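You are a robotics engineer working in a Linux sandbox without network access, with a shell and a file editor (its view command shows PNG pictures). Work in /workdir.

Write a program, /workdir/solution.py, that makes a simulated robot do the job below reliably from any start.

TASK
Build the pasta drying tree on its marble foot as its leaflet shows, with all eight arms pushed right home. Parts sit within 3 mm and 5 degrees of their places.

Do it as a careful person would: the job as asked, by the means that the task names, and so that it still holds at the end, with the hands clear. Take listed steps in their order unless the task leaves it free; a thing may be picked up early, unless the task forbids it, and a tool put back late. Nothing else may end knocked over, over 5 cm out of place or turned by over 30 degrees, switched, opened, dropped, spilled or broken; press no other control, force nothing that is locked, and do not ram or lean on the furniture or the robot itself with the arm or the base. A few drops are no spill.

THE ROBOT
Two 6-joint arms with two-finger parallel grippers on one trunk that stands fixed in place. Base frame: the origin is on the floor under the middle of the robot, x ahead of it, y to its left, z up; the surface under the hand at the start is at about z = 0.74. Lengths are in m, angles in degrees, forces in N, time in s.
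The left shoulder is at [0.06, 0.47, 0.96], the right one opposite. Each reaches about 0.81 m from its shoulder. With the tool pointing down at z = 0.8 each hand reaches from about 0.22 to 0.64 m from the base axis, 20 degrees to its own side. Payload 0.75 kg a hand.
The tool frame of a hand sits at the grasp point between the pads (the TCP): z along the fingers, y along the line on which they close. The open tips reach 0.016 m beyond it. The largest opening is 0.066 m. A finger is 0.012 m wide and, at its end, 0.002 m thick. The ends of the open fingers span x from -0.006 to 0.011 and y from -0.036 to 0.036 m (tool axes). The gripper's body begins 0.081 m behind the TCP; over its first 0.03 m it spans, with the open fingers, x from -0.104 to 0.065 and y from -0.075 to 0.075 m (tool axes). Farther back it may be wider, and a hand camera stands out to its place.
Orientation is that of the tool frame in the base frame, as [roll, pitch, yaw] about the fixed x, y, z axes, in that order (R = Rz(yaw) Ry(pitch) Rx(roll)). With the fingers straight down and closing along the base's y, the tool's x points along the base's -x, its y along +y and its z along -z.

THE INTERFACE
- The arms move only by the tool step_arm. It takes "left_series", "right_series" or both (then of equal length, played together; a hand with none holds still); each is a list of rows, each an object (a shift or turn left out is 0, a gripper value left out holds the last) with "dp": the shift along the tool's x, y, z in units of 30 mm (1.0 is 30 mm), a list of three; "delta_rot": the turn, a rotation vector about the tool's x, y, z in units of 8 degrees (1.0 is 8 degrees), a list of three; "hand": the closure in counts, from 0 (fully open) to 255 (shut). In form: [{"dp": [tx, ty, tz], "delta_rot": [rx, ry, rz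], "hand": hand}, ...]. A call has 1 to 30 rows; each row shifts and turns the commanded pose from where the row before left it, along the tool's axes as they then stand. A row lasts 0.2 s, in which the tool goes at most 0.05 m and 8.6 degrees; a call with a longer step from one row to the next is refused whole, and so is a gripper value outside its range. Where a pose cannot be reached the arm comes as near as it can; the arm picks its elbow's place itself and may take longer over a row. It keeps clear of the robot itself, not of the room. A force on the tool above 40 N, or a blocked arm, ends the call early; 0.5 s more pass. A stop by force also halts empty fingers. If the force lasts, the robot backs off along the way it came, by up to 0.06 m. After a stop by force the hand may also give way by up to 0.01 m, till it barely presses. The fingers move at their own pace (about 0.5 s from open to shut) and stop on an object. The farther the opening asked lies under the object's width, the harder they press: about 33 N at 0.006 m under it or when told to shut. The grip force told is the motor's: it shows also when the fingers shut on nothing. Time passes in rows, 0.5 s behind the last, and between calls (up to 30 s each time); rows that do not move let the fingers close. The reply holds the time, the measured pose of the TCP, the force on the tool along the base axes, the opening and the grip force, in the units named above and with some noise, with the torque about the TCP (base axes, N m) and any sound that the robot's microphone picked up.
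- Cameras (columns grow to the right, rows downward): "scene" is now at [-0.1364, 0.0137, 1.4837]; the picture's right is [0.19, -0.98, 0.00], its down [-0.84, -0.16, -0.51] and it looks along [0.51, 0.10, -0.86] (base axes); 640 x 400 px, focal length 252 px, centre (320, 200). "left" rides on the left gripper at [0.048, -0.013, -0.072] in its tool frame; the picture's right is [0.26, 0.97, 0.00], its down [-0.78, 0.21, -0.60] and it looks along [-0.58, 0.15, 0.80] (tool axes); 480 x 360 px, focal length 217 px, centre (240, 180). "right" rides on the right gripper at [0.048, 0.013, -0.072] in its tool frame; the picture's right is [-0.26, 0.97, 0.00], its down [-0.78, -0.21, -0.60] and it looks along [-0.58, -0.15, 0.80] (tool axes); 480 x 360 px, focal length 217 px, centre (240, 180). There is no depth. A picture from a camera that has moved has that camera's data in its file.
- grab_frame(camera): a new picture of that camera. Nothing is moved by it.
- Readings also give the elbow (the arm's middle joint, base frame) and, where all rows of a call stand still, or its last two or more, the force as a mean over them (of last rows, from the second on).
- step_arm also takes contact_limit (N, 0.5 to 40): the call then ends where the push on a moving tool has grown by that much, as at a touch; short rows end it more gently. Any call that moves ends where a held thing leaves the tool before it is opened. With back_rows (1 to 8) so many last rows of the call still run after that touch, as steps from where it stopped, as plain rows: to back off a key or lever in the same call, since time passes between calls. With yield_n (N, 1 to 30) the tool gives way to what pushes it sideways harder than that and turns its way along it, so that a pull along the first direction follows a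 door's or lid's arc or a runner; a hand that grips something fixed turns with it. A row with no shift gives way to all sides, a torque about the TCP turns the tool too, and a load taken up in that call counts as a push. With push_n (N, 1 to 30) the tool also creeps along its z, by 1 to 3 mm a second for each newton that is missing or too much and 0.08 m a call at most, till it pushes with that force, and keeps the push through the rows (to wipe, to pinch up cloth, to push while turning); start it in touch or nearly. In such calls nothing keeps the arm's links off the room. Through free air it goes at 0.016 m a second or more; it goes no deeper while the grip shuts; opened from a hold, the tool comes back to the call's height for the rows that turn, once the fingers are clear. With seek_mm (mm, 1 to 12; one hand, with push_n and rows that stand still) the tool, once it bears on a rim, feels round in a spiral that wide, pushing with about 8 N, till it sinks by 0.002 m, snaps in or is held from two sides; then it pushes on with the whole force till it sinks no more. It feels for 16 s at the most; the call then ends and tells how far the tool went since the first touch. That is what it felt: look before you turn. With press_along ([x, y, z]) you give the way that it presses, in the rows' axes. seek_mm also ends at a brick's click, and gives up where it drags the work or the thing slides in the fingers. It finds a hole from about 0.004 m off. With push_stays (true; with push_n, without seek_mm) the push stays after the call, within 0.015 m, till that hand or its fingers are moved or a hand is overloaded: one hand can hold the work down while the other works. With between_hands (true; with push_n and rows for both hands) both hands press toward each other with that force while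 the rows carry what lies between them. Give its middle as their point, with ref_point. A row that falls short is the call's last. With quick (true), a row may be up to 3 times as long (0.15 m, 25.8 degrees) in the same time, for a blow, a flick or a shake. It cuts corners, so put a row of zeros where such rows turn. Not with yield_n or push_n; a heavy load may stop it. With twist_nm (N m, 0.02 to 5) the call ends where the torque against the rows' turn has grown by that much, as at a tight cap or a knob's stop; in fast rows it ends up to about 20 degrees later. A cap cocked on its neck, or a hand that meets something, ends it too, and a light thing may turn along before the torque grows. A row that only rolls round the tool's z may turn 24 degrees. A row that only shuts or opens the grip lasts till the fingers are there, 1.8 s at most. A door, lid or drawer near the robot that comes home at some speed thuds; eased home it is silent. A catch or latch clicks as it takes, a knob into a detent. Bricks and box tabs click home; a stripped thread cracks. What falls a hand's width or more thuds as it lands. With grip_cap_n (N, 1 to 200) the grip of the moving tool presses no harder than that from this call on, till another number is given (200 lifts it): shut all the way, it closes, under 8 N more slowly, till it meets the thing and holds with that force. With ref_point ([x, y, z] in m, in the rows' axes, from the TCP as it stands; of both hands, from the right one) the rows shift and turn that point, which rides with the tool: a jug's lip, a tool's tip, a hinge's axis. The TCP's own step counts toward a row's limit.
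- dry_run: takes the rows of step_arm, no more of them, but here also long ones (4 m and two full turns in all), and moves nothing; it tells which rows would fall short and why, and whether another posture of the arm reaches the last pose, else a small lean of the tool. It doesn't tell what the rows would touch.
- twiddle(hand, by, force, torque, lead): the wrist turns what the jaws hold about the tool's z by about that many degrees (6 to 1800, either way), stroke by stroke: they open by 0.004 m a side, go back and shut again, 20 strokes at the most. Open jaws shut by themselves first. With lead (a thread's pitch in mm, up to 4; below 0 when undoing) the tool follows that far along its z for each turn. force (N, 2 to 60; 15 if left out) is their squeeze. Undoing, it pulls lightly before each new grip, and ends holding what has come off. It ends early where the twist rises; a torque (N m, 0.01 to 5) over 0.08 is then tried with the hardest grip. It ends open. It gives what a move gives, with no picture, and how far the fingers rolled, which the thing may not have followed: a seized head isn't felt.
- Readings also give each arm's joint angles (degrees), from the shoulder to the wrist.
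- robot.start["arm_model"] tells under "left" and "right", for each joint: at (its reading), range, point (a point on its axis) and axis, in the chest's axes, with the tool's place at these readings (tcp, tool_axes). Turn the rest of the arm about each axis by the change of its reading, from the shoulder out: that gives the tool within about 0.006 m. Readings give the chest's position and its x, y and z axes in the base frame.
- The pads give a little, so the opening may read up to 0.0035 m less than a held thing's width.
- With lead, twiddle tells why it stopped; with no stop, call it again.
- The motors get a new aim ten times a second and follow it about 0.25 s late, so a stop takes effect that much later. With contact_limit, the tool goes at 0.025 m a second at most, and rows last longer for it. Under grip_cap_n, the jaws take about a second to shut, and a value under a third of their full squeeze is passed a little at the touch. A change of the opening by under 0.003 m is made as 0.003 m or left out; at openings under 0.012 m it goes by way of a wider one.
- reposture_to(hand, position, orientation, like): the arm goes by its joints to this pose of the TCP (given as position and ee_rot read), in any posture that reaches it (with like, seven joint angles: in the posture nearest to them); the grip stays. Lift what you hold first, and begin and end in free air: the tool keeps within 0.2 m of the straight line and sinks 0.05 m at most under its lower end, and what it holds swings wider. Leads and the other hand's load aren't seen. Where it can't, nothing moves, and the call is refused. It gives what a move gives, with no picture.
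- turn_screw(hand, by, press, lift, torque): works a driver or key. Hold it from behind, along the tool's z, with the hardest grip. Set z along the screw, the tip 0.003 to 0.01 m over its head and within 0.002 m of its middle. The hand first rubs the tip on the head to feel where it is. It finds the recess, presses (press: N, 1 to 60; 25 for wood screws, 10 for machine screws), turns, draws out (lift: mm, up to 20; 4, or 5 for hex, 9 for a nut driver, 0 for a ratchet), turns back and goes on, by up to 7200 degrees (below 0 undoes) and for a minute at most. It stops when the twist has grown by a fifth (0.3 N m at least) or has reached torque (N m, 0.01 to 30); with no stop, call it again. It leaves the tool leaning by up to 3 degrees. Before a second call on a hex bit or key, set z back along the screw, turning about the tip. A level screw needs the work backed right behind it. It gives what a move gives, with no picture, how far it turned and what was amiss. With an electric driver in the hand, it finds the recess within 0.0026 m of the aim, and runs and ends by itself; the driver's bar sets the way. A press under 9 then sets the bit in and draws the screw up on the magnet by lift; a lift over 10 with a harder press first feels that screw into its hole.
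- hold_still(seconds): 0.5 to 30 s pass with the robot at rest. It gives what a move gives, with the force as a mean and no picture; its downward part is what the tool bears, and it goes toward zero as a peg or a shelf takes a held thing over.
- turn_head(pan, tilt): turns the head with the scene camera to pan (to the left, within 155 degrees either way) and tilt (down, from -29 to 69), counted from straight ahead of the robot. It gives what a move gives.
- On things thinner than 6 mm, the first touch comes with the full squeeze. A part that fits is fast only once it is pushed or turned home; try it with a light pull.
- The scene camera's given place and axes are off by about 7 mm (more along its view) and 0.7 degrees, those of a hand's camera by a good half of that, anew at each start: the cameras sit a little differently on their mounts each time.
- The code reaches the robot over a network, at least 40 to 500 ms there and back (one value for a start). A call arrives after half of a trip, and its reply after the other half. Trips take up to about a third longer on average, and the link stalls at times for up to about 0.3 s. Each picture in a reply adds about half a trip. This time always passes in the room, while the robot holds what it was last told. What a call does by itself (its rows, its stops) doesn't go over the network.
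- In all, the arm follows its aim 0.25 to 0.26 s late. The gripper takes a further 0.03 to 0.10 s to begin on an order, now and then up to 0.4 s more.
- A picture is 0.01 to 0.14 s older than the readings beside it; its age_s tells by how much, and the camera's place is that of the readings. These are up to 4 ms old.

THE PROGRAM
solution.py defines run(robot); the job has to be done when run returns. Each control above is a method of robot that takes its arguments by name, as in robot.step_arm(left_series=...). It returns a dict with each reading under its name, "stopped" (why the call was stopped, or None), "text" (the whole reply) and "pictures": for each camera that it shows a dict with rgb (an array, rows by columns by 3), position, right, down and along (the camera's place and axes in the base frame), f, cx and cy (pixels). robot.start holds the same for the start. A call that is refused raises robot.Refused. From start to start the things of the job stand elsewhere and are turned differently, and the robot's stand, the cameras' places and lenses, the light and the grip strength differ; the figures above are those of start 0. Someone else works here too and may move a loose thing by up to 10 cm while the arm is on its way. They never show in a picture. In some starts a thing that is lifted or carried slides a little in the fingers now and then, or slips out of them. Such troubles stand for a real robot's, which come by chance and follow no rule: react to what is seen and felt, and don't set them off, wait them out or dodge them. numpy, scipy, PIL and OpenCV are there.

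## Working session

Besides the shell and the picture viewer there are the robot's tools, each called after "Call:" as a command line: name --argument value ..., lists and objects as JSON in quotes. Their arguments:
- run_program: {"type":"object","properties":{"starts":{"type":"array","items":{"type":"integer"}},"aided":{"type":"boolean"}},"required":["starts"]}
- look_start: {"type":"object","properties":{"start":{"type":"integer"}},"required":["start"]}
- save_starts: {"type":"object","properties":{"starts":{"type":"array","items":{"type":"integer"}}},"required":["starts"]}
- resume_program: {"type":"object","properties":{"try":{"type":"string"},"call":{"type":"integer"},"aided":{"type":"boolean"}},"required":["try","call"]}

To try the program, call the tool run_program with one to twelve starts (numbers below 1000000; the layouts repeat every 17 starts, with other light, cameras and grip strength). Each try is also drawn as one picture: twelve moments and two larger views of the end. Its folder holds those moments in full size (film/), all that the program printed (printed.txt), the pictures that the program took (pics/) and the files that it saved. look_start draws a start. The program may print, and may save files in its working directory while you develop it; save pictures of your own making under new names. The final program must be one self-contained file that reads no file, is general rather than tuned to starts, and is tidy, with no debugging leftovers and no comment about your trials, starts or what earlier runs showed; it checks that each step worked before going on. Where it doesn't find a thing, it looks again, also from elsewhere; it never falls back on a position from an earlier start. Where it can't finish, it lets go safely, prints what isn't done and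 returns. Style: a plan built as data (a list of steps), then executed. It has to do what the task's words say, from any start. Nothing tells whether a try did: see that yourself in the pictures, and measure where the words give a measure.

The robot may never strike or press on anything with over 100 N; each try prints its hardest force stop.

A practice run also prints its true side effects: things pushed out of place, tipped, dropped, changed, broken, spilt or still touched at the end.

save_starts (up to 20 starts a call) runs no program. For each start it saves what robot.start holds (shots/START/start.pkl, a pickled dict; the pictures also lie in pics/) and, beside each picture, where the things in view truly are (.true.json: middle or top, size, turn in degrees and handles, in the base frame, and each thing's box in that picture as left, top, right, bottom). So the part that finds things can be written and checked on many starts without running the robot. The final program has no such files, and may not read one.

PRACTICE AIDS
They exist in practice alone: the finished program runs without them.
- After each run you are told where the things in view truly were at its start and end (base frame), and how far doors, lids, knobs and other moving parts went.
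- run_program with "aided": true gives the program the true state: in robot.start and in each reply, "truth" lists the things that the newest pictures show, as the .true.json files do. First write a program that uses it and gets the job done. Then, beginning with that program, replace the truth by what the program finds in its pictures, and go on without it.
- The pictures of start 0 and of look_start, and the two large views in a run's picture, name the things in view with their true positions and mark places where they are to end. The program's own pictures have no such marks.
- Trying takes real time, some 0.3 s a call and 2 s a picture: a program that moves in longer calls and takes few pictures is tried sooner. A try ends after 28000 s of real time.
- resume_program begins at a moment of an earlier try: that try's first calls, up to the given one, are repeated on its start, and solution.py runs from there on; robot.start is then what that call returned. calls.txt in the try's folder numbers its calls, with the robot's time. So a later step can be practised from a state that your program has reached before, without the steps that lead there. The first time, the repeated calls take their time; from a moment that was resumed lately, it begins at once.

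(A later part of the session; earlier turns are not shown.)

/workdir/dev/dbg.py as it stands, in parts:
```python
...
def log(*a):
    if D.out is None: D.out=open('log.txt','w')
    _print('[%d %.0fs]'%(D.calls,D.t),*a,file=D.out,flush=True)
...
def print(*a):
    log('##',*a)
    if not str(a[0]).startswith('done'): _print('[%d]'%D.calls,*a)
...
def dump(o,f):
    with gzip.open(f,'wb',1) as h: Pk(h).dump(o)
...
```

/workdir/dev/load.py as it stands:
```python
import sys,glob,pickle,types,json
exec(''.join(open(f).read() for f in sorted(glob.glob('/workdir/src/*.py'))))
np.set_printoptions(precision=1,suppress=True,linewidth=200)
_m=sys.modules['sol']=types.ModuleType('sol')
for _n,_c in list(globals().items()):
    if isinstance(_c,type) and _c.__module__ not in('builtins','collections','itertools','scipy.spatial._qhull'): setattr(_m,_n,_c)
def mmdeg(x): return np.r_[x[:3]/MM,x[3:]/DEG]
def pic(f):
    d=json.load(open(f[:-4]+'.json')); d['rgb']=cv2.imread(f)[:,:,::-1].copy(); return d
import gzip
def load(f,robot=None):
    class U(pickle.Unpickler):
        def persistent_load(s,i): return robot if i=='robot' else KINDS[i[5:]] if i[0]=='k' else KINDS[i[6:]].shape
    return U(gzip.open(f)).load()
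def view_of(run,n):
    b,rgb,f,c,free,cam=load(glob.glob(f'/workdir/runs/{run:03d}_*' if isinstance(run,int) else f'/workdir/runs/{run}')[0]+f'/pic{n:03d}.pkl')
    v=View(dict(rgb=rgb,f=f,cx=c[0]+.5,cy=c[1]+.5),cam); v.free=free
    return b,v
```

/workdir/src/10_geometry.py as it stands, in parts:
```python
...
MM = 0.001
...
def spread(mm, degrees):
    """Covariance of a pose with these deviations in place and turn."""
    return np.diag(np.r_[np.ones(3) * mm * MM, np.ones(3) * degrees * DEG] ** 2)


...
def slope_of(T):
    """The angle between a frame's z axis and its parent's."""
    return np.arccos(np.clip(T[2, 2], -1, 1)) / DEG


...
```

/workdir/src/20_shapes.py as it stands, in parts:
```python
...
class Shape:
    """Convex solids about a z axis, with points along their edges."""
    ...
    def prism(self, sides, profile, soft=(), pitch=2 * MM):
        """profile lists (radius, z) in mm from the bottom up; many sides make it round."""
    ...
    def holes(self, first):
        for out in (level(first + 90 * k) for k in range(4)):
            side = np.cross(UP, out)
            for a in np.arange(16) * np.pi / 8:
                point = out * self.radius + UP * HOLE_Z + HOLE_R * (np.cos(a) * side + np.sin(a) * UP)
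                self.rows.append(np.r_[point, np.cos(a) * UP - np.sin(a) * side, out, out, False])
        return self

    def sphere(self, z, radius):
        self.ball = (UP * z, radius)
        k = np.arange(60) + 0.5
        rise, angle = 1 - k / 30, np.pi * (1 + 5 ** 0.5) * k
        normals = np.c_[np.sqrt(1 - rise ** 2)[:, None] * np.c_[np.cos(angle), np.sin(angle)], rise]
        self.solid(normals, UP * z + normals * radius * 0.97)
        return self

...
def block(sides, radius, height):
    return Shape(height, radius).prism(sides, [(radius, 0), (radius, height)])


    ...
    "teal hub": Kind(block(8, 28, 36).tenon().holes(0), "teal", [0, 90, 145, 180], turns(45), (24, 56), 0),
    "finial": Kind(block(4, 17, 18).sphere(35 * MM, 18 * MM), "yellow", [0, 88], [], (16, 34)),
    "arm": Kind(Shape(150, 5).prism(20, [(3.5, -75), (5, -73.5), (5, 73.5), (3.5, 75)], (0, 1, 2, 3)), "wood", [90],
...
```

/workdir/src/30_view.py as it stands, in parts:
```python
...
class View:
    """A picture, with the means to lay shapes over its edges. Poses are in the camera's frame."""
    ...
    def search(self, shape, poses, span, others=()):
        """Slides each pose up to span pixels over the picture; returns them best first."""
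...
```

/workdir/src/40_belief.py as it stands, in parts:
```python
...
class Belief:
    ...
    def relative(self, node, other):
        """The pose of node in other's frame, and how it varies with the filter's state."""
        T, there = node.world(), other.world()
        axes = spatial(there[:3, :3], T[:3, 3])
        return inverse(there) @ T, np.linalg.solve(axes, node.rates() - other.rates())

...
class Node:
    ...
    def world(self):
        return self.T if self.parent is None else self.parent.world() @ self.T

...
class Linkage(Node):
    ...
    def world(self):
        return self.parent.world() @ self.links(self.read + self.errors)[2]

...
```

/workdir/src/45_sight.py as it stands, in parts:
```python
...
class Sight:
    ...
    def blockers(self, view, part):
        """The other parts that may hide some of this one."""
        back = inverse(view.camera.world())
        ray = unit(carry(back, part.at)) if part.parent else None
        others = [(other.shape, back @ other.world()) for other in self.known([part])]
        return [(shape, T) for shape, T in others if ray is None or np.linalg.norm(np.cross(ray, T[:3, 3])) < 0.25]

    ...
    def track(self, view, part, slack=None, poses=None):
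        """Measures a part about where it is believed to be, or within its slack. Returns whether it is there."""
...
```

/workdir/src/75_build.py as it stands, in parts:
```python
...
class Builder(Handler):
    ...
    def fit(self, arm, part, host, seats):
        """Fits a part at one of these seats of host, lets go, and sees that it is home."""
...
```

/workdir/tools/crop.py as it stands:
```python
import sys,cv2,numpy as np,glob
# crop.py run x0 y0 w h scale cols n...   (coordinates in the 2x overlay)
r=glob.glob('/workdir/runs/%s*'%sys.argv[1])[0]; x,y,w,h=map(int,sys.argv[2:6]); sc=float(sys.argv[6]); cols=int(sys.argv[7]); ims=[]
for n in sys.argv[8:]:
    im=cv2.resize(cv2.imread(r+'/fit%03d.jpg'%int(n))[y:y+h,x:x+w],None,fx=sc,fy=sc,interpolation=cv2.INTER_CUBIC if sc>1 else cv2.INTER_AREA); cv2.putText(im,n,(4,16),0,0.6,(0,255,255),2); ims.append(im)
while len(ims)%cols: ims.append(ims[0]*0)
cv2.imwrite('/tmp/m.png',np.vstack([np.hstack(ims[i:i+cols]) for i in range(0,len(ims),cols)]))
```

View /tmp/m.png

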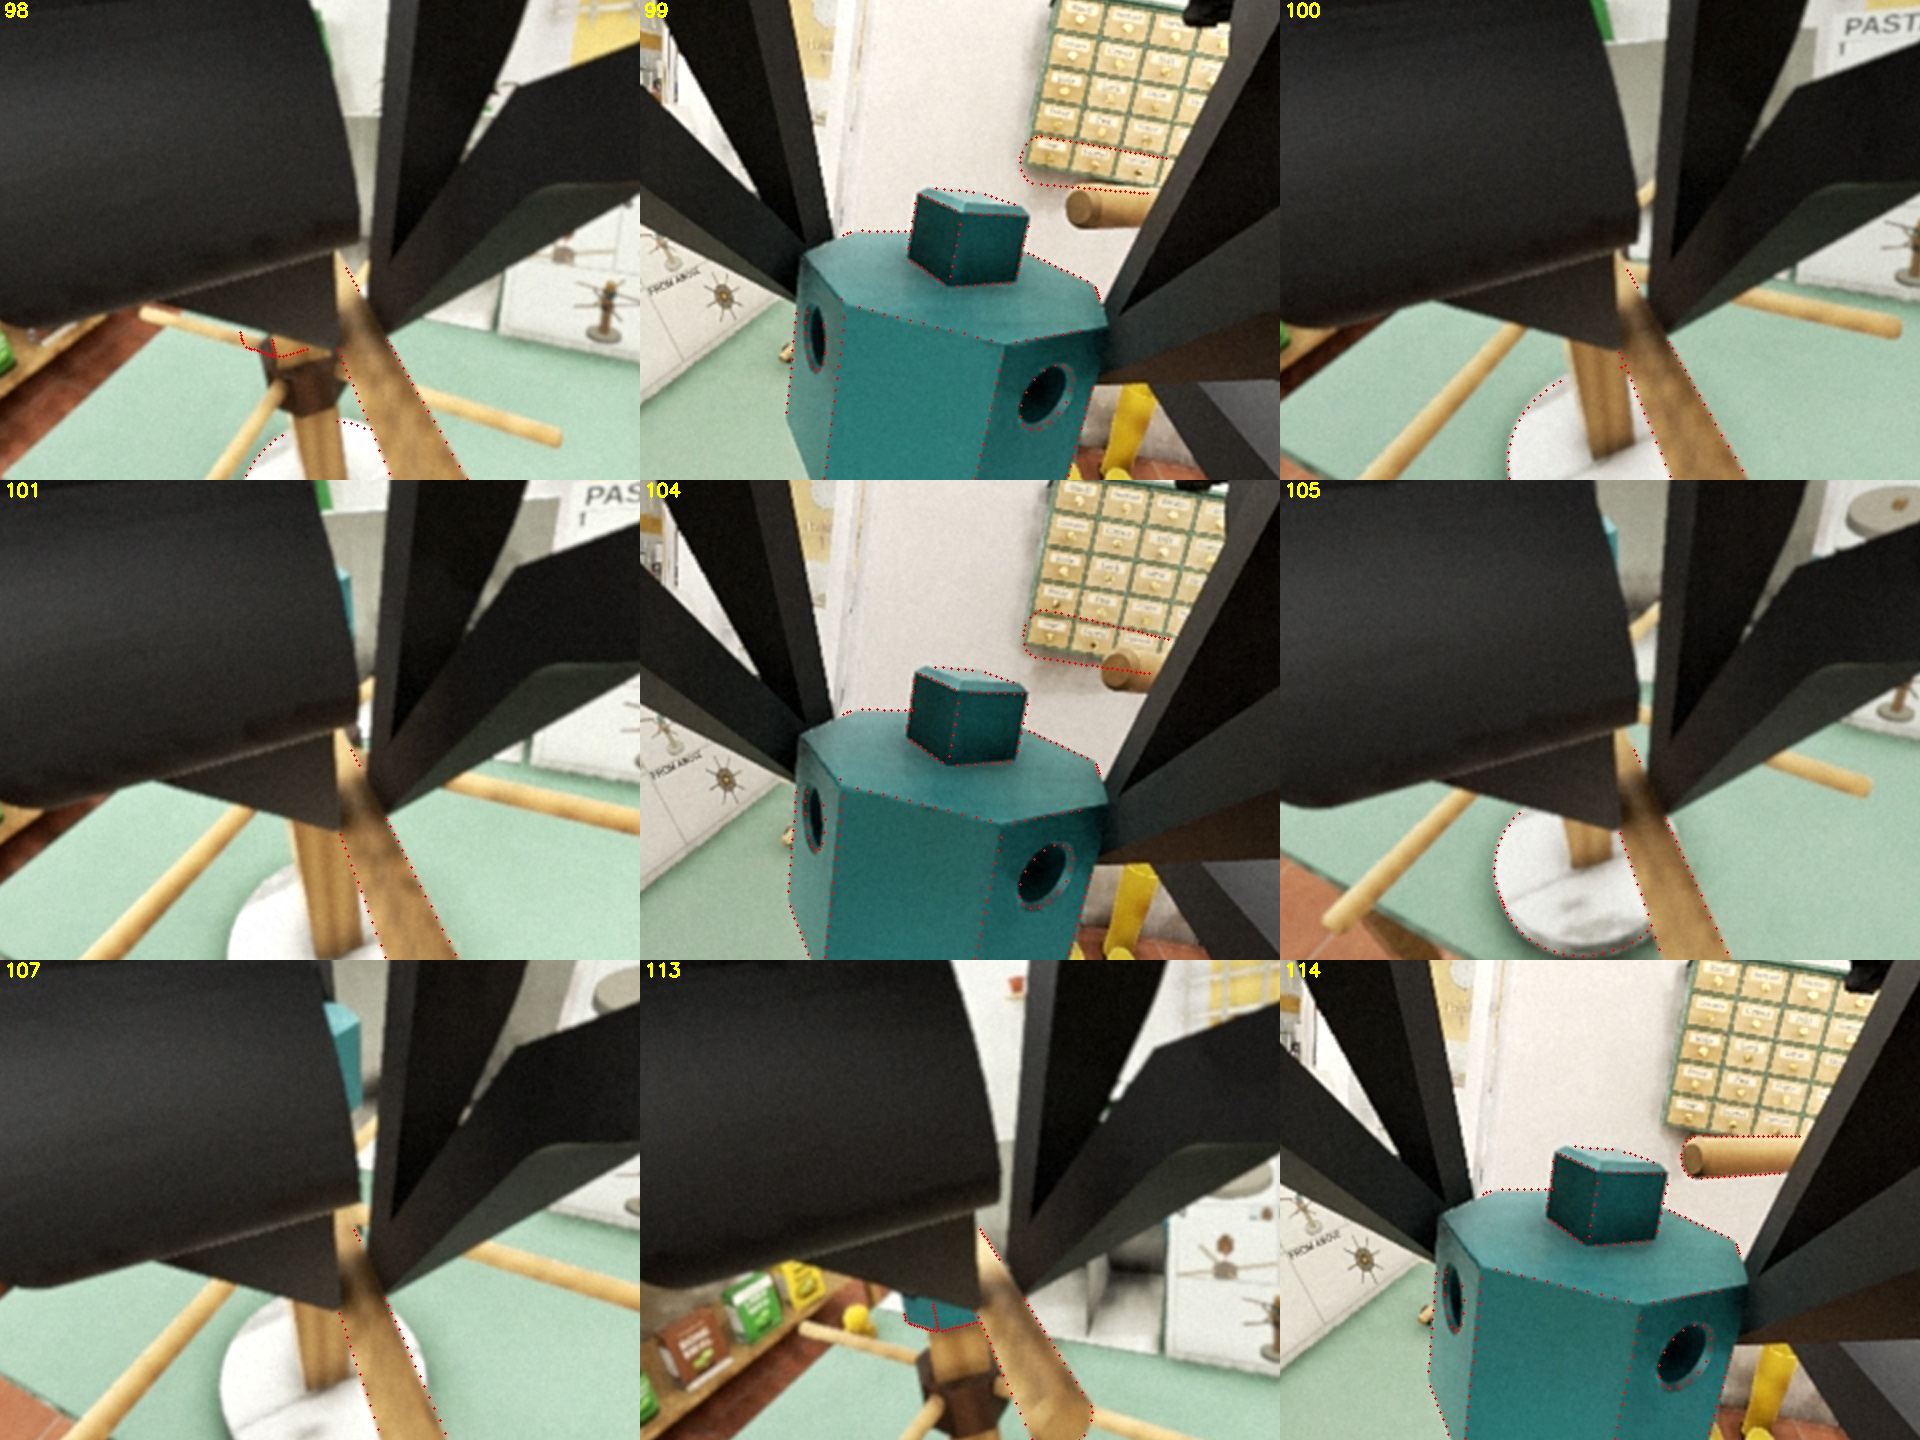

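```bash
cd /workdir; grep -n "" runs/022_start10/log.txt | sed -n '/square up the tree under the teal/,$p' | cut -d: -f2- | cut -c1-175 | grep -v settle | head -90
```

```text
[592 1219s] ## done: square up the tree under the teal hub
[594 1225s]  pic 129 left
[594 1225s]      track finial OK 0.74/122 0.75/122 [-8.6  2.9 -3.8  0.3  0.3  0. ]
[599 1232s]  pic 130 left
[599 1232s]      track finial OK 0.66/121 0.68/120 [-0.3 -1.2 -0.9 -0.1  0.2  0. ]
[605 1244s]   GRASPED left finial w 33.7 tilt 35 [-4.7 -0.3  1.3 -0.3  0.2  0. ] q [  6.  42.  94. -36.  61. 131.]
[609 1256s]  pic 131 left
[609 1256s]      track finial OK 0.76/97 0.81/95 [ 0.6 -0.4 -0.4  0.7  3.4 -0.8]
[609 1256s]      track teal hub OK 0.94/204 [ 2.   0.9  2.1  0.2 -0.2  0. ]
[614 1263s]  pic 132 left
[614 1263s]      track finial OK 0.73/96 0.84/95 [-2.   1.1 -0.1  2.1  4.1 -0.7]
[614 1263s]      track teal hub OK 0.91/202 [ 0.7 -0.   1.9 -0.  -0.2 -0. ]
[617 1267s]  pic 133 left
[617 1267s]      track finial OK 0.84/93 0.84/94 [ 0.   0.   0.  -0.1 -0.1 -0. ]
[617 1267s]      track teal hub OK 0.89/201 [-0.6  0.1 -0.6  0.1  0.1 -0. ]
[622 1276s]    push left [-0.9  2.2  7.7 -0.9 -0.7  0.6] F [ 15.3 -15.6   5.5] other [0. 0. 0.] dq10 [  0 -12   9   6  -6 -11] [-1 -1  1  1 -1 -1] off [ 1.5  2.  16.6]
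[623 1280s]    rock left [-1.9  0.9  8.2 -1.4 -0.6  0.4] F [ 12.3 -11.8   2.6] other [0. 0. 0.] dq10 [ -1 -13  11   4 -10 -12] [-1 -1  1  1 -1 -1] off [-0.1  2.2 17.1]
[625 1283s] ## trouble (put the finial on the teal hub): the finial does not go into its fit
[627 1285s]  pic 134 left
[627 1285s]      track finial OK 0.82/91 0.82/92 [-0.   0.   0.2  0.1  0.  -0. ]
[627 1285s]      track teal hub OK 0.98/170 [0.  0.3 0.6 0.1 0.  0.2]
[632 1292s]  pic 135 left
[632 1292s]      track finial OK 0.84/91 0.87/92 [-0.   0.   0.1  0.  -0.  -0. ]
[632 1292s]      track teal hub OK 0.90/198 [-0.1 -0.3 -0.3 -0.   0.1  0.1]
[637 1299s]  pic 136 left
[637 1299s]      track finial OK 0.81/91 0.82/91 [-0. -0.  0.  0.  0.  0.]
[637 1299s]      track teal hub OK 0.92/190 [-0.6  0.5 -0.8  0.1  0.1  0.2]
[641 1307s]    push left [ 0.9 -0.1  1.  -0.4 -0.4  0. ] F [ 7.5 -8.4 12.7] other [0. 0. 0.] dq10 [ 1 -2  4  3 -7 -4] [ 0  1  1  1 -1 -1] off [-0.2 -0.2 10.1]
[642 1308s]    push left [ 1.  -2.1  7.  -1.  -0.9 -0.2] F [  9.6 -11.4  14.9] other [0. 0. 0.] dq10 [ 0 -5  0  2 -9 -2] [-1  1  1  1 -1 -1] off [-1.8 -1.3 10.1]
[643 1313s]    rock left [ 1.5 -1.6  6.  -0.7 -0.4  0.5] F [-11.5  15.9  -3.6] other [0. 0. 0.] dq10 [-1 -1 -7  2  2 -7] [-1  1 -1  1  1 -1] off [-1.1 -1.5  9.1]
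[644 1313s]  pic 137 left
[644 1313s]      track finial OK 0.62/93 0.80/93 [-1.5  0.9 -0.9  3.2  5.5 -0. ]
[644 1313s]      track teal hub OK 0.45/166 0.93/159 [ 2.9 -2.4  1.1  0.6  0.   1.9]
[645 1316s]    push left [-0.9  0.2  4.5 -0.8 -0.   0.4] F [ 11.3 -12.4   4.4] other [0. 0. 0.] dq10 [ 0 -5  1  0 -1 -7] [-1 -1  1  1 -1 -1] off [-0.8  1.5  7.5]
[646 1321s]    rock left [ 0.4  0.6 -2.2 -0.4  0.1  0.5] F [ 8.3 -9.9 11.3] other [-0. -0.  0.] dq10 [  0   0   4   6  -4 -12] [-1  1  1  1  1 -1] off [0.1 0.5 0.8]
[647 1322s]    push left [ 1.4 -0.8  4.5 -0.6 -0.5  0.3] F [ 5.2 -6.7 12.4] other [0. 0. 0.] dq10 [ 0 -1 -2  6 -1 -8] [ 0  1  1  1 -1 -1] off [-0.6 -0.9  0.5]
[648 1324s]    push left [ 2.9 -0.7  8.2 -0.7 -1.   0.3] F [ 4.6 -8.1 13.2] other [0. 0. 0.] dq10 [ 0 -3 -5 10 -2 -9] [ 1  1  1  1 -1 -1] off [ 0.3 -2.1  0.3]
[649 1324s]  pic 138 left
[649 1324s]      track finial OK 0.57/76 0.72/72 [-5.8  2.5 -0.1  4.8  9.2 -0.2]
[649 1324s]      track teal hub OK 0.61/142 0.89/142 [ 2.1 -0.7 -0.   0.6  1.1  2.3]
[651 1328s] ## trouble (put the finial on the teal hub): the finial does not go into its fit
[651 1328s]   SET DOWN finial [510. 300. 757.]
[654 1338s]  pic 139 left
[654 1338s]      track finial OK 0.73/70 0.66/71 [-0.  -0.3  0.2 -0.9  0.1 -0.1]
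[659 1347s]    push left [ 0.6  0.6  4.  -0.3  0.2  0.2] F [ 5.   3.5 14.3] other [0. 0. 0.] dq10 [ 2 -3 -1 -2  6 -2] [-1  1  1 -1 -1 -1] off 
[663 1352s]  pic 140 left
[663 1352s]      track finial OK 0.82/129 [ 1.5 -0.8 -3.6  0.3  1.1  0.2]
[663 1352s] ## trouble (put the finial on the teal hub): the finial lay awkwardly in the hand
[665 1354s]  pic 141 left
[665 1354s]      track finial OK 0.85/124 [-0.  -0.4 -0.8  0.4  0.2 -0.2]
[668 1358s]  pic 142 left
[668 1358s]      track finial OK 0.79/125 0.85/130 [-1.3 -0.2  2.4 -6.5  3.2 -0.1]
[674 1369s]   GRASPED left finial w 33.3 tilt 53 [ 0.9 -0.   2.4  0.  -0.1 -0.1] q [ -2.  58.  68. -44.  83. -50.]
[678 1383s]  pic 143 left
[678 1383s]      track finial OK 0.76/86 0.74/85 [-0.2  0.3  0.3 -0.3 -1.1 -0.4]
[678 1383s]      track teal hub OK 0.89/122 0.89/133 [-4.3  3.  -1.4 -0.6 -1.1 -0.6]
[683 1390s]  pic 144 left
[683 1390s]      track finial OK 0.78/85 0.81/86 [-0.   0.1  0.   0.  -0.1 -0.1]
[683 1390s]      track teal hub OK 0.91/181 [-0.3  0.3  0.9 -0.1  0.  -0.3]
[688 1399s]    push left [ 2.  -0.   4.4 -1.5 -0.7  1.1] F [ 9.3 -9.6 16.2] other [0. 0. 0.] dq10 [  0  -5   6  10 -12 -22] [-1  1  1  1 -1 -1] off [ 1.1 -3.3 13.4]
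[689 1403s]    rock left [ 1.2 -0.8  3.6 -1.4  0.3  1.6] F [-12.2  16.8  -6.6] other [0. 0. 0.] dq10 [  0   0  -6   2   2 -21] [-1  1 -1  1  1 -1] off [-0.  -2.9 12.6]
[691 1406s] ## trouble (put the finial on the teal hub): the finial does not go into its fit
[693 1408s]  pic 145 left
[693 1408s]      track finial OK 0.38/88 0.72/86 [ 1.8 -0.7  1.3  2.7  3.4  0.7]
[693 1408s]      track teal hub OK 0.93/153 [-0.  -0.2  0.  -0.  -0.   0.1]
[696 1412s]  pic 146 left
[696 1412s]      track finial OK 0.73/86 0.74/88 [ 0.2 -0.1 -0.1 -0.1 -0.2  0.1]
[696 1412s]      track teal hub OK 0.85/189 [-0.3  0.1  0.7 -0.   0.   0.1]
[701 1421s]    push left [ 1.4 -0.7  4.3 -1.6 -0.3  1.1] F [ 6.8 -7.7 14.2] other [0. 0. 0.] dq10 [  0  -3   2   8  -8 -23] [ 0  1  1  1 -1 -1] off [ 1.6  0.4 13.4]
[702 1426s]    rock left [ 1.3 -1.1  3.1 -1.2  0.4  1.6] F [-12.2  14.6  -4.8] other [0. 0. 0.] dq10 [ -1   2  -8   4   6 -23] [-1  1 -1  1  1 -1] off [ 1.2  0.2 12.1]
[703 1426s]  pic 147 left
[703 1426s]      track finial OK 0.72/87 0.73/84 [-0.7  0.5  0.  -0.1 -0.1  0.2]
[703 1426s]      track teal hub OK 0.92/150 [-0.3  0.3 -0.5 -0.   0.1  0.4]
[704 1428s]    push left [-1.6  0.5 -4.5  0.8 -0.1 -0.8] F [  7.3 -12.4   5.7] other [0. 0. 0.] dq10 [-1  0  8  1 -5  7] [ 1  0  1 -1 -1  1] off [1.2 3.4 4.4]
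[705 1430s]    push left [ 2.  -1.7  8.9 -1.7 -0.9  0.8] F [ 6.1 -7.2 14.4] other [0. 0. 0.] dq10 [  0  -5  -1  10  -8 -20] [ 1  1  1  1 -1 -1] off [ 1.  -0.6  5. ]
[706 1435s]    rock left [ 2.  -2.2  4.  -1.4 -0.1  1.2] F [-10.7  14.6  -3.2] other [0. 0. 0.] dq10 [ -1   1  -6   6  -1 -21] [-1  1 -1  1  1 -1] off [ 0.5 -0.8  0.1]
[707 1436s]    push left [ 2.7 -1.5  7.  -1.2 -0.8  0.7] F [ 5.7 -7.2 14.5] other [0. 0. 0.] dq10 [  0  -2  -3  10  -5 -16] [ 1  1  1  1 -1 -1] off [ 1.5 -1.1 -1. ]
[708 1438s]    push left [ 2.7 -2.4 10.5 -1.3 -1.2  0.5] F [ 8.5 -8.6 16.5] other [0. 0. 0.] dq10 [ -1  -4  -5  12  -5 -16] [ 0  1  1  1 -1 -1] off [ 0.8 -1.4 -1.4]
[709 1438s]  pic 148 left
[709 1438s]      track finial OK 0.56/71 0.77/77 [-7.9  4.3  1.4  5.7 10.7  0.2]
[709 1438s]      track teal hub OK 0.93/144 [ 0.5  0.3  0.2 -0.2 -0.   0.3]
[711 1442s] ## trouble (put the finial on the teal hub): the finial does not go into its fit
[711 1442s]   SET DOWN finial [510. 300. 757.]
[714 1451s]  pic 149 left
[714 1451s]      track finial OK 0.69/75 0.71/75 [ 0.1  0.1 -0.2  0.5 -0.4 -0.1]
[719 1460s]    push left [ 0.3  1.1  1.  -1.5 -0.9 -1.2] F [ 1.7  2.1 14.7] other [0. 0. 0.] dq10 [  6   1   2 -13   2  30] [ 0  1  1 -1 -1  1] off 
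[723 1465s]  pic 150 left
[723 1465s]      track finial OK 0.79/128 0.80/127 [ 2.1 -0.6 -2.2  0.4  1.6  1. ]
[725 1468s]  pic 151 left
[725 1468s]      track finial OK 0.78/124 0.86/125 [-0.2 -0.8  0.9 -4.3  3.8 -1.3]
```

```bash
cd /workdir; python tools/crop.py 022_start10 240 160 480 400 1.3 3 130 131 133 136 137 138 144 147 148
```

```text
(no output)
```

View /tmp/m.png

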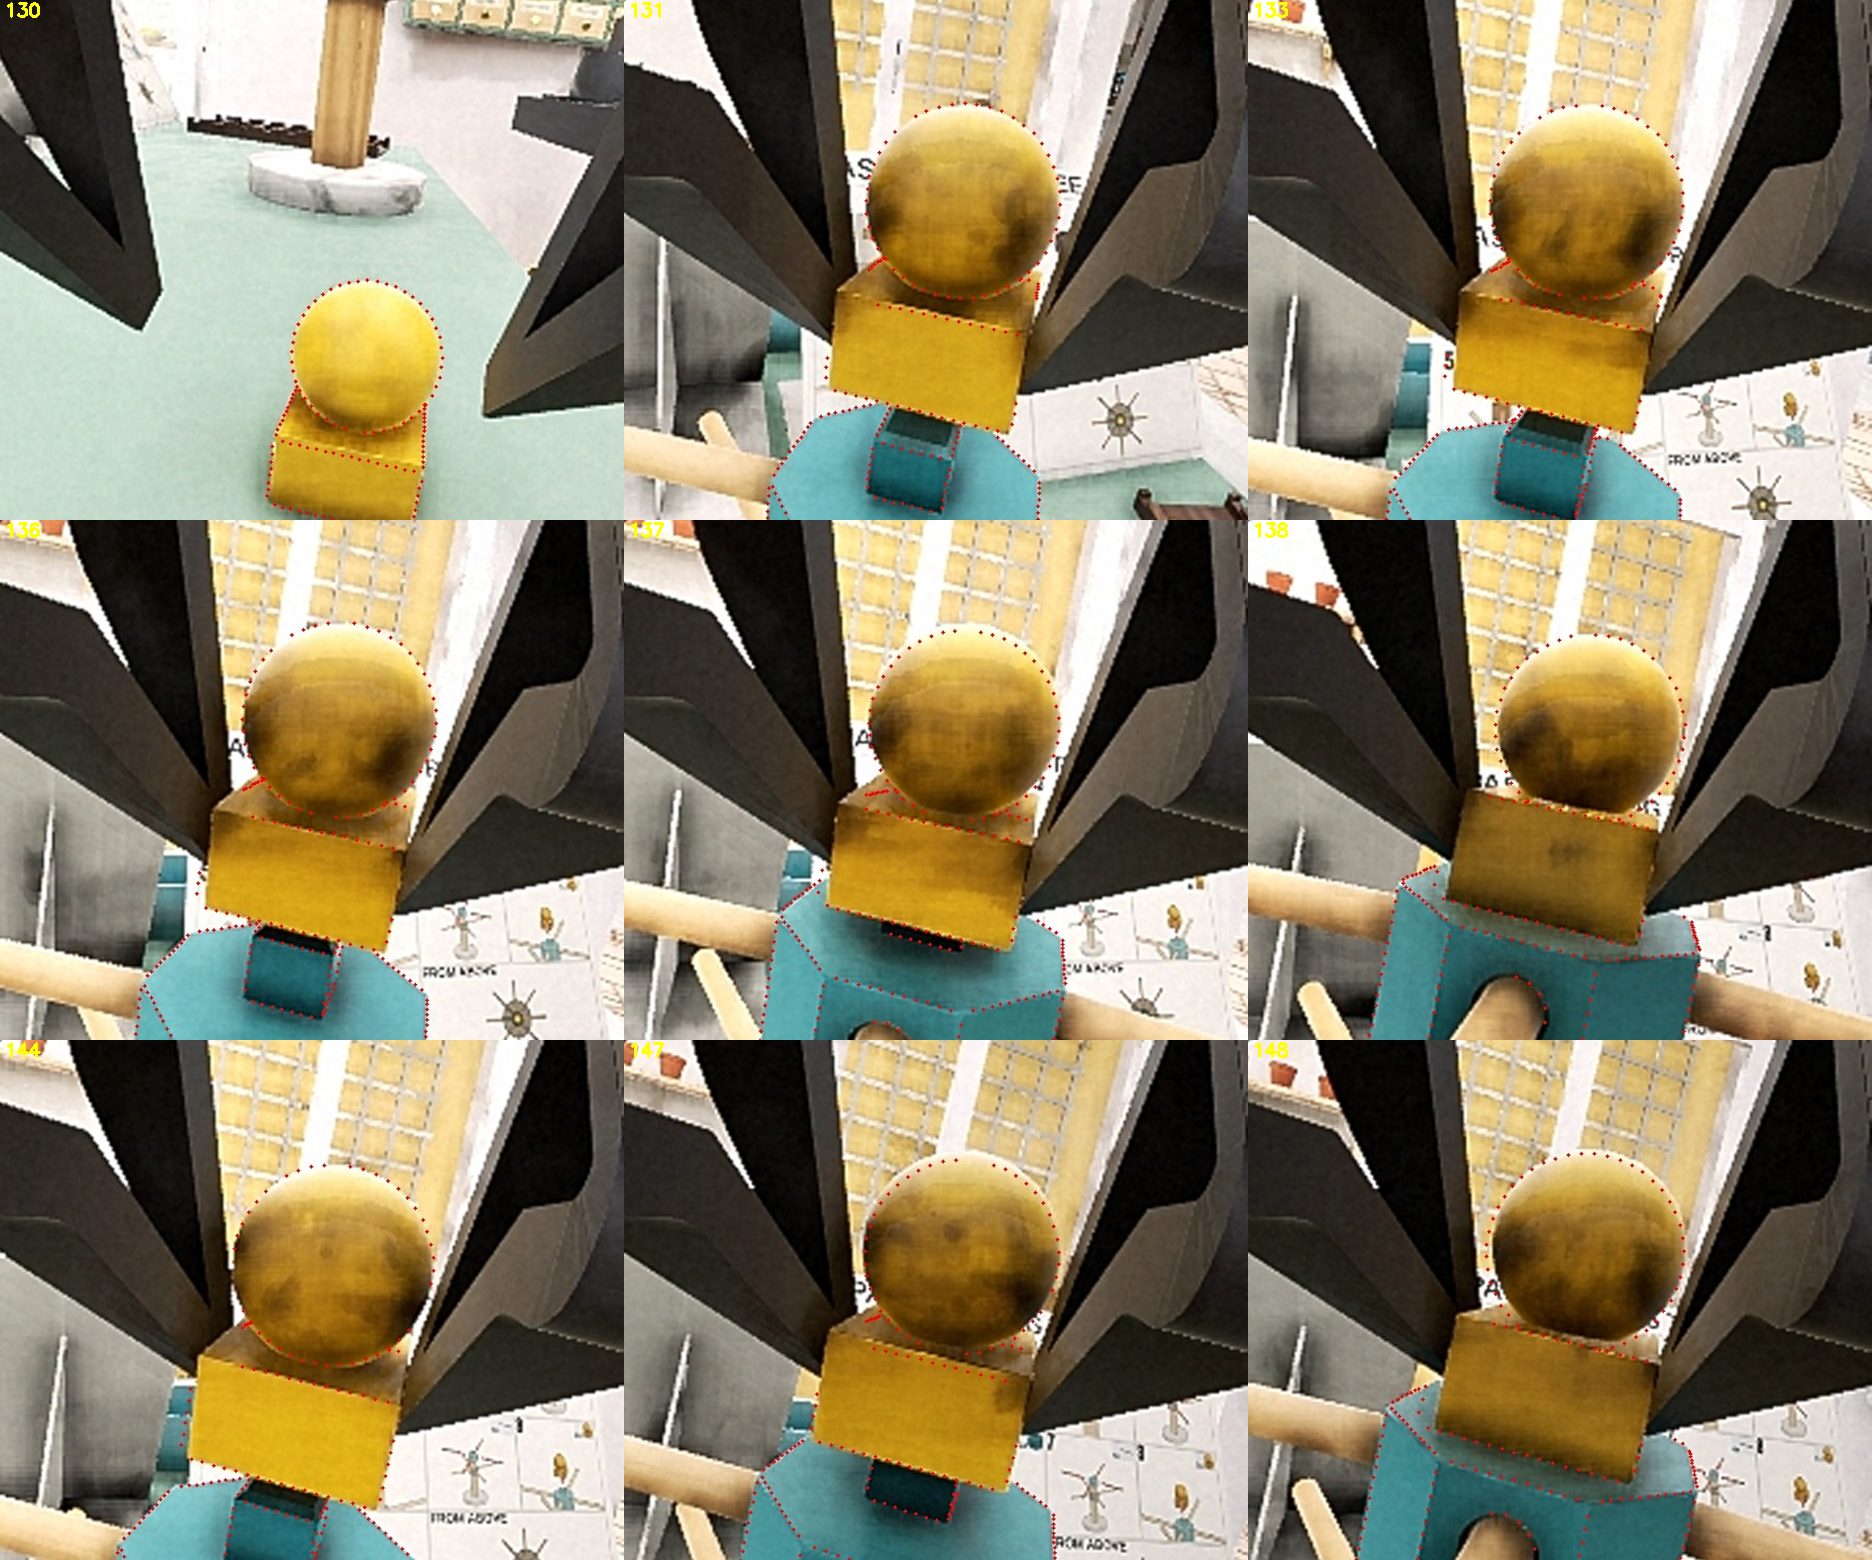

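```bash
cd /workdir; cat > /tmp/fin.py <<'E'
exec(open('dev/load.py').read())
import re,os
data=[]
for run in sorted(glob.glob('runs/02[02]_start*')):
    n=None
    for l in open(run+'/log.txt'):
        m=re.search(r' pic (\d+)',l)
        if m: n=int(m[1])
        m=re.search(r'track finial OK ([\d.]+)/(\d+)',l)
        if m and int(m[2])>80: data.append((os.path.basename(run),n))
data=sorted(set(data)); print(len(data))
items=[]
for run,n in data:
    try: b,v=view_of(run,n)
    except Exception as e: continue
    p=b.parts['finial']
    if p.parent is None: continue
    T=b.belief.relative(p,v.camera)[0]
    if np.linalg.norm(T[:3,3])>0.2: continue
    b.track(v,p); T=b.belief.relative(p,v.camera)[0]
    items.append((run,n,v.rgb,v.f,v.centre,v.free,T,p.parent is b.room, v.camera.world()))
print(len(items)); pickle.dump(items,open('/tmp/fin.pkl','wb'))
E
python /tmp/fin.py
cat > /tmp/fin2.py <<'E'
exec(open('dev/load.py').read())
items=pickle.load(open('/tmp/fin.pkl','rb'))
vs=[]
for run,n,rgb,f,c,free,T,loose,C in items[::2]:
    v=View(dict(rgb=rgb,f=f,cx=c[0]+.5,cy=c[1]+.5),None); v.free=free; vs.append((v,T,loose,C))
def score(h,z,r,w=17):
    s=block(4,w,h).sphere(z*MM,r*MM); out=[]
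    for v,T,loose,C in vs:
        f=v.fit(s,T,T,spread(4,5),(),(4,3,2.5,2,2))
        if f.count: out.append((f.share,slope_of(C@f.T) if loose else np.nan))
    out=np.array(out); return out[:,0].mean().round(3),np.nanmedian(out[:,1]).round(1)
np.set_printoptions(precision=3)
for h,z,r in [(18,35,18),(19,35,18),(20,35,18),(17,35,18),(18,34,18),(18,36,18),(18,35,17),(19,36,17),(20,36,17),(18,35,17.5),(19,35,17.5),(20,35,17),(20,34,18),(20,35,17.5),(21,35,18),(20,36,18)]:
    print(h,z,r,score(h,z,r),flush=True)
E
python /tmp/fin2.py
```

```text
159
97
18 35 18 (np.float64(0.799), np.float64(8.0))
19 35 18 (np.float64(0.848), np.float64(2.7))
20 35 18 (np.float64(0.891), np.float64(1.6))
17 35 18 (np.float64(0.77), np.float64(1.1))
18 34 18 (np.float64(0.809), np.float64(5.9))
18 36 18 (np.float64(0.754), np.float64(5.9))
18 35 17 (np.float64(0.714), np.float64(4.4))
19 36 17 (np.float64(0.721), np.float64(3.0))
20 36 17 (np.float64(0.739), np.float64(2.0))
18 35 17.5 (np.float64(0.777), np.float64(3.4))
19 35 17.5 (np.float64(0.813), np.float64(3.0))
20 35 17 (np.float64(0.761), np.float64(1.6))
20 34 18 (np.float64(0.834), np.float64(2.8))
20 35 17.5 (np.float64(0.834), np.float64(1.9))
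21 35 18 (np.float64(0.829), np.float64(1.2))
20 36 18 (np.float64(0.849), np.float64(2.3))
```

```bash
cd /workdir; python - <<'E'
s=open('/tmp/fin2.py').read()
s=s[:s.index('for h,z,r in')]+'''
for a in [(20,35,18),(20,35.3,18),(20,35.5,18),(20,34.7,18),(20.3,35,18),(19.7,35,18),(20,35,18.3),(20,35.3,18.3),(20,35,17.8),(20,35,18,16.7),(20,35,18,17.3),(20,35.3,17.7)]:
    print(a,score(*a),flush=True)
'''
exec(s)
E
```

```text
(20, 35, 18) (np.float64(0.891), np.float64(1.6))
(20, 35.3, 18) (np.float64(0.876), np.float64(1.6))
(20, 35.5, 18) (np.float64(0.863), np.float64(1.4))
(20, 34.7, 18) (np.float64(0.879), np.float64(1.6))
(20.3, 35, 18) (np.float64(0.862), np.float64(1.3))
(19.7, 35, 18) (np.float64(0.881), np.float64(1.6))
(20, 35, 18.3) (np.float64(0.84), np.float64(2.2))
(20, 35.3, 18.3) (np.float64(0.857), np.float64(2.1))
(20, 35, 17.8) (np.float64(0.878), np.float64(1.3))
(20, 35, 18, 16.7) (np.float64(0.842), np.float64(1.4))
(20, 35, 18, 17.3) (np.float64(0.863), np.float64(1.6))
(20, 35.3, 17.7) (np.float64(0.864), np.float64(1.6))
```

```bash
cd /workdir; sed -i 's/block(4, 17, 18).sphere/block(4, 17, 20).sphere/' src/20_shapes.py
cat > /tmp/col.py <<'E'
exec(open('dev/load.py').read())
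import re,os,random
random.seed(1)
out={}
for name,pat in (('hub','(?:dark|teal) hub'),('spacer','spacer'),('column','column'),('foot','foot'),('arm','arm \d')):
    data=[]
    for run in sorted(glob.glob('runs/02[02]_start*')):
        n=None
        for l in open(run+'/log.txt'):
            m=re.search(r' pic (\d+)',l)
            if m: n=int(m[1])
            m=re.search(r'track (%s) OK ([\d.]+)/(\d+)'%pat,l)
            if m and int(m[3])>{'hub':190,'spacer':150,'column':200,'foot':100,'arm':150}[name]: data.append((os.path.basename(run),n,m[1]))
    random.shuffle(data); items=[]
    for run,n,pn in data:
        try: b,v=view_of(run,n)
        except Exception as e: continue
        p=b.parts[pn]
        if p.parent is None: continue
        T=b.belief.relative(p,v.camera)[0]
        if np.linalg.norm(T[:3,3])>(0.25 if name in('foot','column') else 0.17): continue
        b.track(v,p); T=b.belief.relative(p,v.camera)[0]
        items.append((pn,v.rgb,v.f,v.centre,v.free,T,b.blockers(v,p)))
        if len(items)==36: break
    out[name]=items; print(name,len(items))
dump=pickle.dump(out,open('/tmp/col.pkl','wb'))
E
python /tmp/col.py 2>&1 | grep -v Warn
cat > /tmp/col2.py <<'E'
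exec(open('dev/load.py').read())
data=pickle.load(open('/tmp/col.pkl','rb'))
def score(name,make):
    out=[]
    for pn,rgb,f,c,free,T,others in data[name]:
        v=View(dict(rgb=rgb,f=f,cx=c[0]+.5,cy=c[1]+.5),None); v.free=free
        f=v.fit(make(pn),T,T,spread(4,5),others,(3,2.5,2,2))
        if f.count: out.append(f.share)
    return round(float(np.mean(out)),3)
def ten(s,w=8,h=15,c=1.5):
    z=s.height/MM; return s.prism(4,[(w,z),(w,z+h-c),(w-c,z+h)],soft=(2,))
def hub(pn,R=28,H=36,w=8,h=15,c=1.5,hr=5.6,hz=25):
    global HOLE_R,HOLE_Z
    HOLE_R,HOLE_Z=hr*MM,hz*MM
    return ten(block(8,R,H),w,h,c).holes(45 if 'dark' in pn else 0)
def blk(pn,R=17,H=40,w=8,h=15,c=1.5): return ten(block(4,R,H),w,h,c)
def col(pn,R=17,H=130,w=8,h=15,c=1.5): return ten(block(4,R,H),w,h,c)
def foot(pn,R=75,z0=3,z1=24,H=26,R2=73,w=8,h=15): return ten(Shape(H,R).prism(64,[(R,z0),(R,z1),(R2,H)],(1,2),5*MM),w,h)
def arm(pn,r=5,L=75,c=1.5): return Shape(150,r).prism(20,[(r-c,-L),(r,c-L),(r,L-c),(r-c,L)],(0,1,2,3))
for name,f,var in (('hub',hub,dict(H=(35.5,36.5),w=(7.7,8.3),h=(14.3,15.7),c=(1,2),hr=(5.1,5.3,6,6.5,7),hz=(24.5,25.5))),('spacer',blk,dict(H=(39.5,40.5),w=(7.7,8.3),h=(14.3,15.7),c=(1,2))),('column',col,dict(H=(129,131),R=(16.7,17.3))),
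    ('foot',foot,dict(z0=(0,1.5,5),z1=(22,23,25),R2=(72,74),H=(25,27))),('arm',arm,dict(r=(4.8,5.2),L=(74.5,75.5),c=(1,2)))):
    print(name,score(name,f),{k:[(x,score(name,lambda pn:f(pn,**{k:x}))) for x in xs] for k,xs in var.items()},flush=True)
E
python /tmp/col2.py
```

```text
  for name,pat in (('hub','(?:dark|teal) hub'),('spacer','spacer'),('column','column'),('foot','foot'),('arm','arm \d')):
hub 36
spacer 19
column 31
foot 17
arm 36
hub 0.911 {'H': [(35.5, 0.92), (36.5, 0.858)], 'w': [(7.7, 0.875), (8.3, 0.874)], 'h': [(14.3, 0.832), (15.7, 0.839)], 'c': [(1, 0.877), (2, 0.861)], 'hr': [(5.1, 0.886), (5.3, 0.894), (6, 0.931), (6.5, 0.901), (7, 0.877)], 'hz': [(24.5, 0.922), (25.5, 0.911)]}
spacer 0.944 {'H': [(39.5, 0.94), (40.5, 0.947)], 'w': [(7.7, 0.895), (8.3, 0.92)], 'h': [(14.3, 0.856), (15.7, 0.941)], 'c': [(1, 0.954), (2, 0.89)]}
column 0.916 {'H': [(129, 0.878), (131, 0.885)], 'R': [(16.7, 0.928), (17.3, 0.844)]}
foot 0.948 {'z0': [(0, 0.952), (1.5, 0.951), (5, 0.948)], 'z1': [(22, 0.896), (23, 0.934), (25, 0.938)], 'R2': [(72, 0.949), (74, 0.946)], 'H': [(25, 0.937), (27, 0.937)]}
arm 0.961 {'r': [(4.8, 0.945), (5.2, 0.983)], 'L': [(74.5, 0.971), (75.5, 0.962)], 'c': [(1, 0.957), (2, 0.972)]}
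```

```bash
cd /workdir; for s in 3 4 6 10; do echo == $s; grep "PROUD" runs/022_start$s/log.txt | sed -e 's/foot.*hub [^|]*|//' | cut -c1-170; done
```

```text
== 3
[110 234s]   PROUD column 1.5 [ 0.  -0.4  1.5 -0.4 -0.1  0.1] foot [356, 34, 760] y-137 t0 | column [356, 34, 839] y-47 t0
[135 278s]   PROUD dark hub -1.0 [-0.  -0.1 -1.  -0.  -0.1 -0.1] foot [356, 34, 760] y-137 t0 | column [356, 34, 839] y-47 t0 | dark hub [356, 34, 922] y-137 t0
[179 362s]   PROUD arm 8 -0.9 [ 1.5 -1.2 -0.9  1.   1.5 -0.4]  d22
[230 476s]   PROUD arm 5 -1.4 [ 1.3 -0.8 -1.4  0.6  1.3 -0.2]  d22 | d22
[273 573s]   PROUD arm 7 -0.8 [ 1.1 -0.3 -0.8  0.2  1.2 -0.6]  d21 | d21 | d22
[319 678s]   PROUD arm 6 -0.8 [ 1.5 -0.7 -0.8  0.5  1.5 -0.2]  d22 | d22 | d21 | d21
[351 731s]   PROUD spacer 0.9 [-0.1 -0.   0.9  0.5  0.1  0.2]  spacer [364, 28, 959] y-4 t0 | d22 | d22 | d21 | d21
[379 781s]   PROUD teal hub 0.2 [ 0.2 -0.2  0.2 -0.  -0.1 -0.2]  d22 | d22 | d21 | d22
[418 858s]   PROUD arm 2 0.0 [ 0.7 -1.5  0.   1.3  0.9 -0.5]  d22 | d22 | d21 | d21 | d22
[482 988s]   PROUD arm 3 0.4 [ 0.7 -0.7  0.4  0.6  0.9 -0.3]  d22 | d22 | d22 | d22 | d21 | d22
[529 1095s]   PROUD arm 4 0.3 [ 0.5 -1.1  0.3  0.9  0.7 -0.3]  d22 | d22 | d21 | d22 | d22 | d21 | d22
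[579 1201s]   PROUD arm 1 -0.3 [ 0.9 -0.7 -0.3  0.5  1.  -0.3]  d22 | d22 | d21 | d21 | d22 | d21 | d22 | d22
[615 1270s]   PROUD finial -0.1 [ 0.2  0.1 -0.1 -0.   0.1  0.9]  finial [370, 34, 1034] y49 t0 | d22 | d21 | d21 | d21 | d22 | d22 | d22 | d22
== 4
[119 298s]   PROUD column 0.3 [ 0.1  0.1  0.3 -0.5 -0.1  0.2] foot [432, -19, 760] y-128 t0 | column [432, -19, 838] y-38 t0
[143 348s]   PROUD dark hub -0.0 [-0.  -0.  -0.   0.1 -0.2  0.2] foot [432, -19, 760] y-128 t0 | column [432, -19, 838] y-37 t0 | dark hub [432, -19, 921] y-127 t0
[184 438s]   PROUD arm 4 -0.1 [ 1.2 -0.2 -0.1  0.3  1.3 -0.4]  d22
[226 544s]   PROUD arm 7 -0.9 [ 1.4  0.4 -0.9 -0.2  1.4 -0.4]  d21 | d21
[267 648s]   PROUD arm 8 -0.8 [ 1.1  0.1 -0.8 -0.   1.1 -0.2]  d21 | d21 | d21
[316 769s]   PROUD arm 6 -0.8 [ 1.3  0.1 -0.8  0.2  1.3 -0.3]  d22 | d22 | d21 | d22
[416 990s]   PROUD spacer 0.4 [ 0.   0.   0.4 -0.2  0.   0. ]  spacer [431, -10, 959] y-93 t0 | d22 | d22 | d20 | d22
[445 1059s]   PROUD teal hub -0.5 [-0.2  0.2 -0.5  0.  -0.1 -0.3]  d22 | d22 | d21 | d22
[484 1146s]   PROUD arm 5 0.5 [ 0.5 -0.6  0.5  0.6  0.8 -0.5]  d22 | d22 | d20 | d21 | d22
[528 1255s]   PROUD arm 1 0.5 [ 0.2 -0.3  0.5  0.4  0.6 -0.4]  d22 | d22 | d21 | d22 | d22 | d22
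[572 1369s]   PROUD arm 3 0.5 [-0.1 -0.3  0.5  0.4  0.3 -0.3]  d22 | d22 | d21 | d22 | d22 | d22 | d22
[632 1508s]   PROUD arm 2 -0.2 [ 1.   0.  -0.2  0.1  1.1 -0.6]  d22 | d22 | d20 | d21 | d21 | d22 | d22 | d22
[772 1823s]   PROUD finial 0.2 [-0.1  0.1  0.2  0.3  0.7  0. ]  finial [427, 7, 1034] y-36 t0 | d21 | d21 | d20 | d21 | d22 | d22 | d21 | d21
== 6
[101 221s]   PROUD column 0.7 [ 0.2 -0.   0.7 -0.   0.2  0.4] foot [343, 44, 760] y-93 t0 | column [343, 44, 839] y88 t0
[127 272s]   PROUD dark hub 0.5 [ 0.1  0.2  0.5  0.3 -0.3 -0.2] foot [343, 44, 760] y-93 t0 | column [343, 44, 838] y88 t0 | dark hub [343, 44, 921] y88 t0
[164 344s]   PROUD arm 8 -0.0 [ 1.4 -0.8 -0.   1.   1.4 -0.6]  d23
[208 448s]   PROUD arm 4 -0.0 [ 1.4 -0.2 -0.   0.4  1.5 -0.1]  d21 | d22
[251 551s]   PROUD arm 3 0.5 [ 1.  -0.1  0.5  0.5  1.2 -0.3]  d22 | d22 | d21
[313 686s]   PROUD arm 1 -0.0 [ 1.1  0.2 -0.  -0.2  1.2  0. ]  d20 | d22 | d22 | d22
[349 751s]   PROUD spacer 0.4 [-0.1 -0.   0.4 -0.6 -0.1  0.1]  spacer [350, 45, 959] y82 t0 | d22 | d22 | d22 | d22
[377 806s]   PROUD teal hub -0.0 [ 0.  -0.1 -0.   0.1 -0.1  0.3]  d22 | d22 | d22 | d22
[419 894s]   PROUD arm 2 0.7 [ 0.8  0.3  0.7 -0.1  1.  -0. ]  d21 | d22 | d22 | d22 | d21
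[472 1013s]   PROUD arm 5 0.4 [ 0.3 -1.1  0.4  0.9  0.7 -0.4]  d22 | d22 | d21 | d21 | d22 | d23
[519 1122s]   PROUD arm 6 0.9 [ 0.5 -0.3  0.9  0.4  0.8 -0. ]  d22 | d22 | d22 | d22 | d22 | d22 | d22
[571 1240s]   PROUD arm 7 0.2 [ 0.8 -0.5  0.2  0.5  1.  -0.2]  d22 | d21 | d22 | d22 | d22 | d21 | d21 | d22
[629 1356s]   PROUD finial -0.3 [-2.6 -0.4 -0.3 -0.9  8.5 -0.7]  finial [359, 45, 1034] y47 t0 | d22 | d22 | d22 | d22 | d22 | d21 | d21 | d22
== 10
[126 261s]   PROUD column 0.4 [ 0.1 -0.1  0.4  0.3  0.1  0. ] foot [496, 58, 760] y-2 t0 | column [496, 58, 839] y-1 t0
[153 310s]   PROUD dark hub -0.2 [-0.   0.  -0.2  0.1 -0.  -0.1] foot [496, 58, 760] y-2 t0 | column [497, 58, 839] y-2 t0 | dark hub [497, 58, 921] y-92 t0
[190 377s]   PROUD arm 8 0.1 [ 1.4 -0.5  0.1  0.5  1.5 -0.5]  d22
[237 482s]   PROUD arm 5 0.8 [ 0.9  0.3  0.8 -0.1  1.1 -0.1]  d21 | d21
[285 586s]   PROUD arm 4 0.2 [ 0.7  0.3  0.2 -0.1  1.  -0.2]  d21 | d22 | d22
[328 685s]   PROUD arm 7 0.4 [ 0.9  0.1  0.4  0.   1.1 -0.2]  d19 | d21 | d22 | d22
[369 755s]   PROUD spacer 0.3 [-0.  -0.1  0.3  0.2 -0.4  0.4]  spacer [494, 58, 959] y-84 t0 | d21 | d22 | d22 | d22
[398 806s]   PROUD teal hub 0.1 [-0.1  0.1  0.1  0.2  0.1  0.3]  d20 | d22 | d22 | d22
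[436 880s]   PROUD arm 6 0.3 [-0.1 -0.7  0.3  0.6  0.3 -0.6]  d20 | d22 | d22 | d22 | d22
[483 981s]   PROUD arm 3 0.7 [ 0.4 -0.2  0.7  0.3  0.7 -0.1]  d22 | d21 | d21 | d22 | d22 | d21
[533 1090s]   PROUD arm 2 0.5 [ 0.3 -0.2  0.5  0.1  0.6 -0.5]  d22 | d22 | d22 | d22 | d21 | d22 | d22
[585 1204s]   PROUD arm 1 0.0 [ 0.7 -1.1  0.   0.9  0.9 -0.9]  d22 | d22 | d22 | d22 | d21 | d22 | d22 | d22
```

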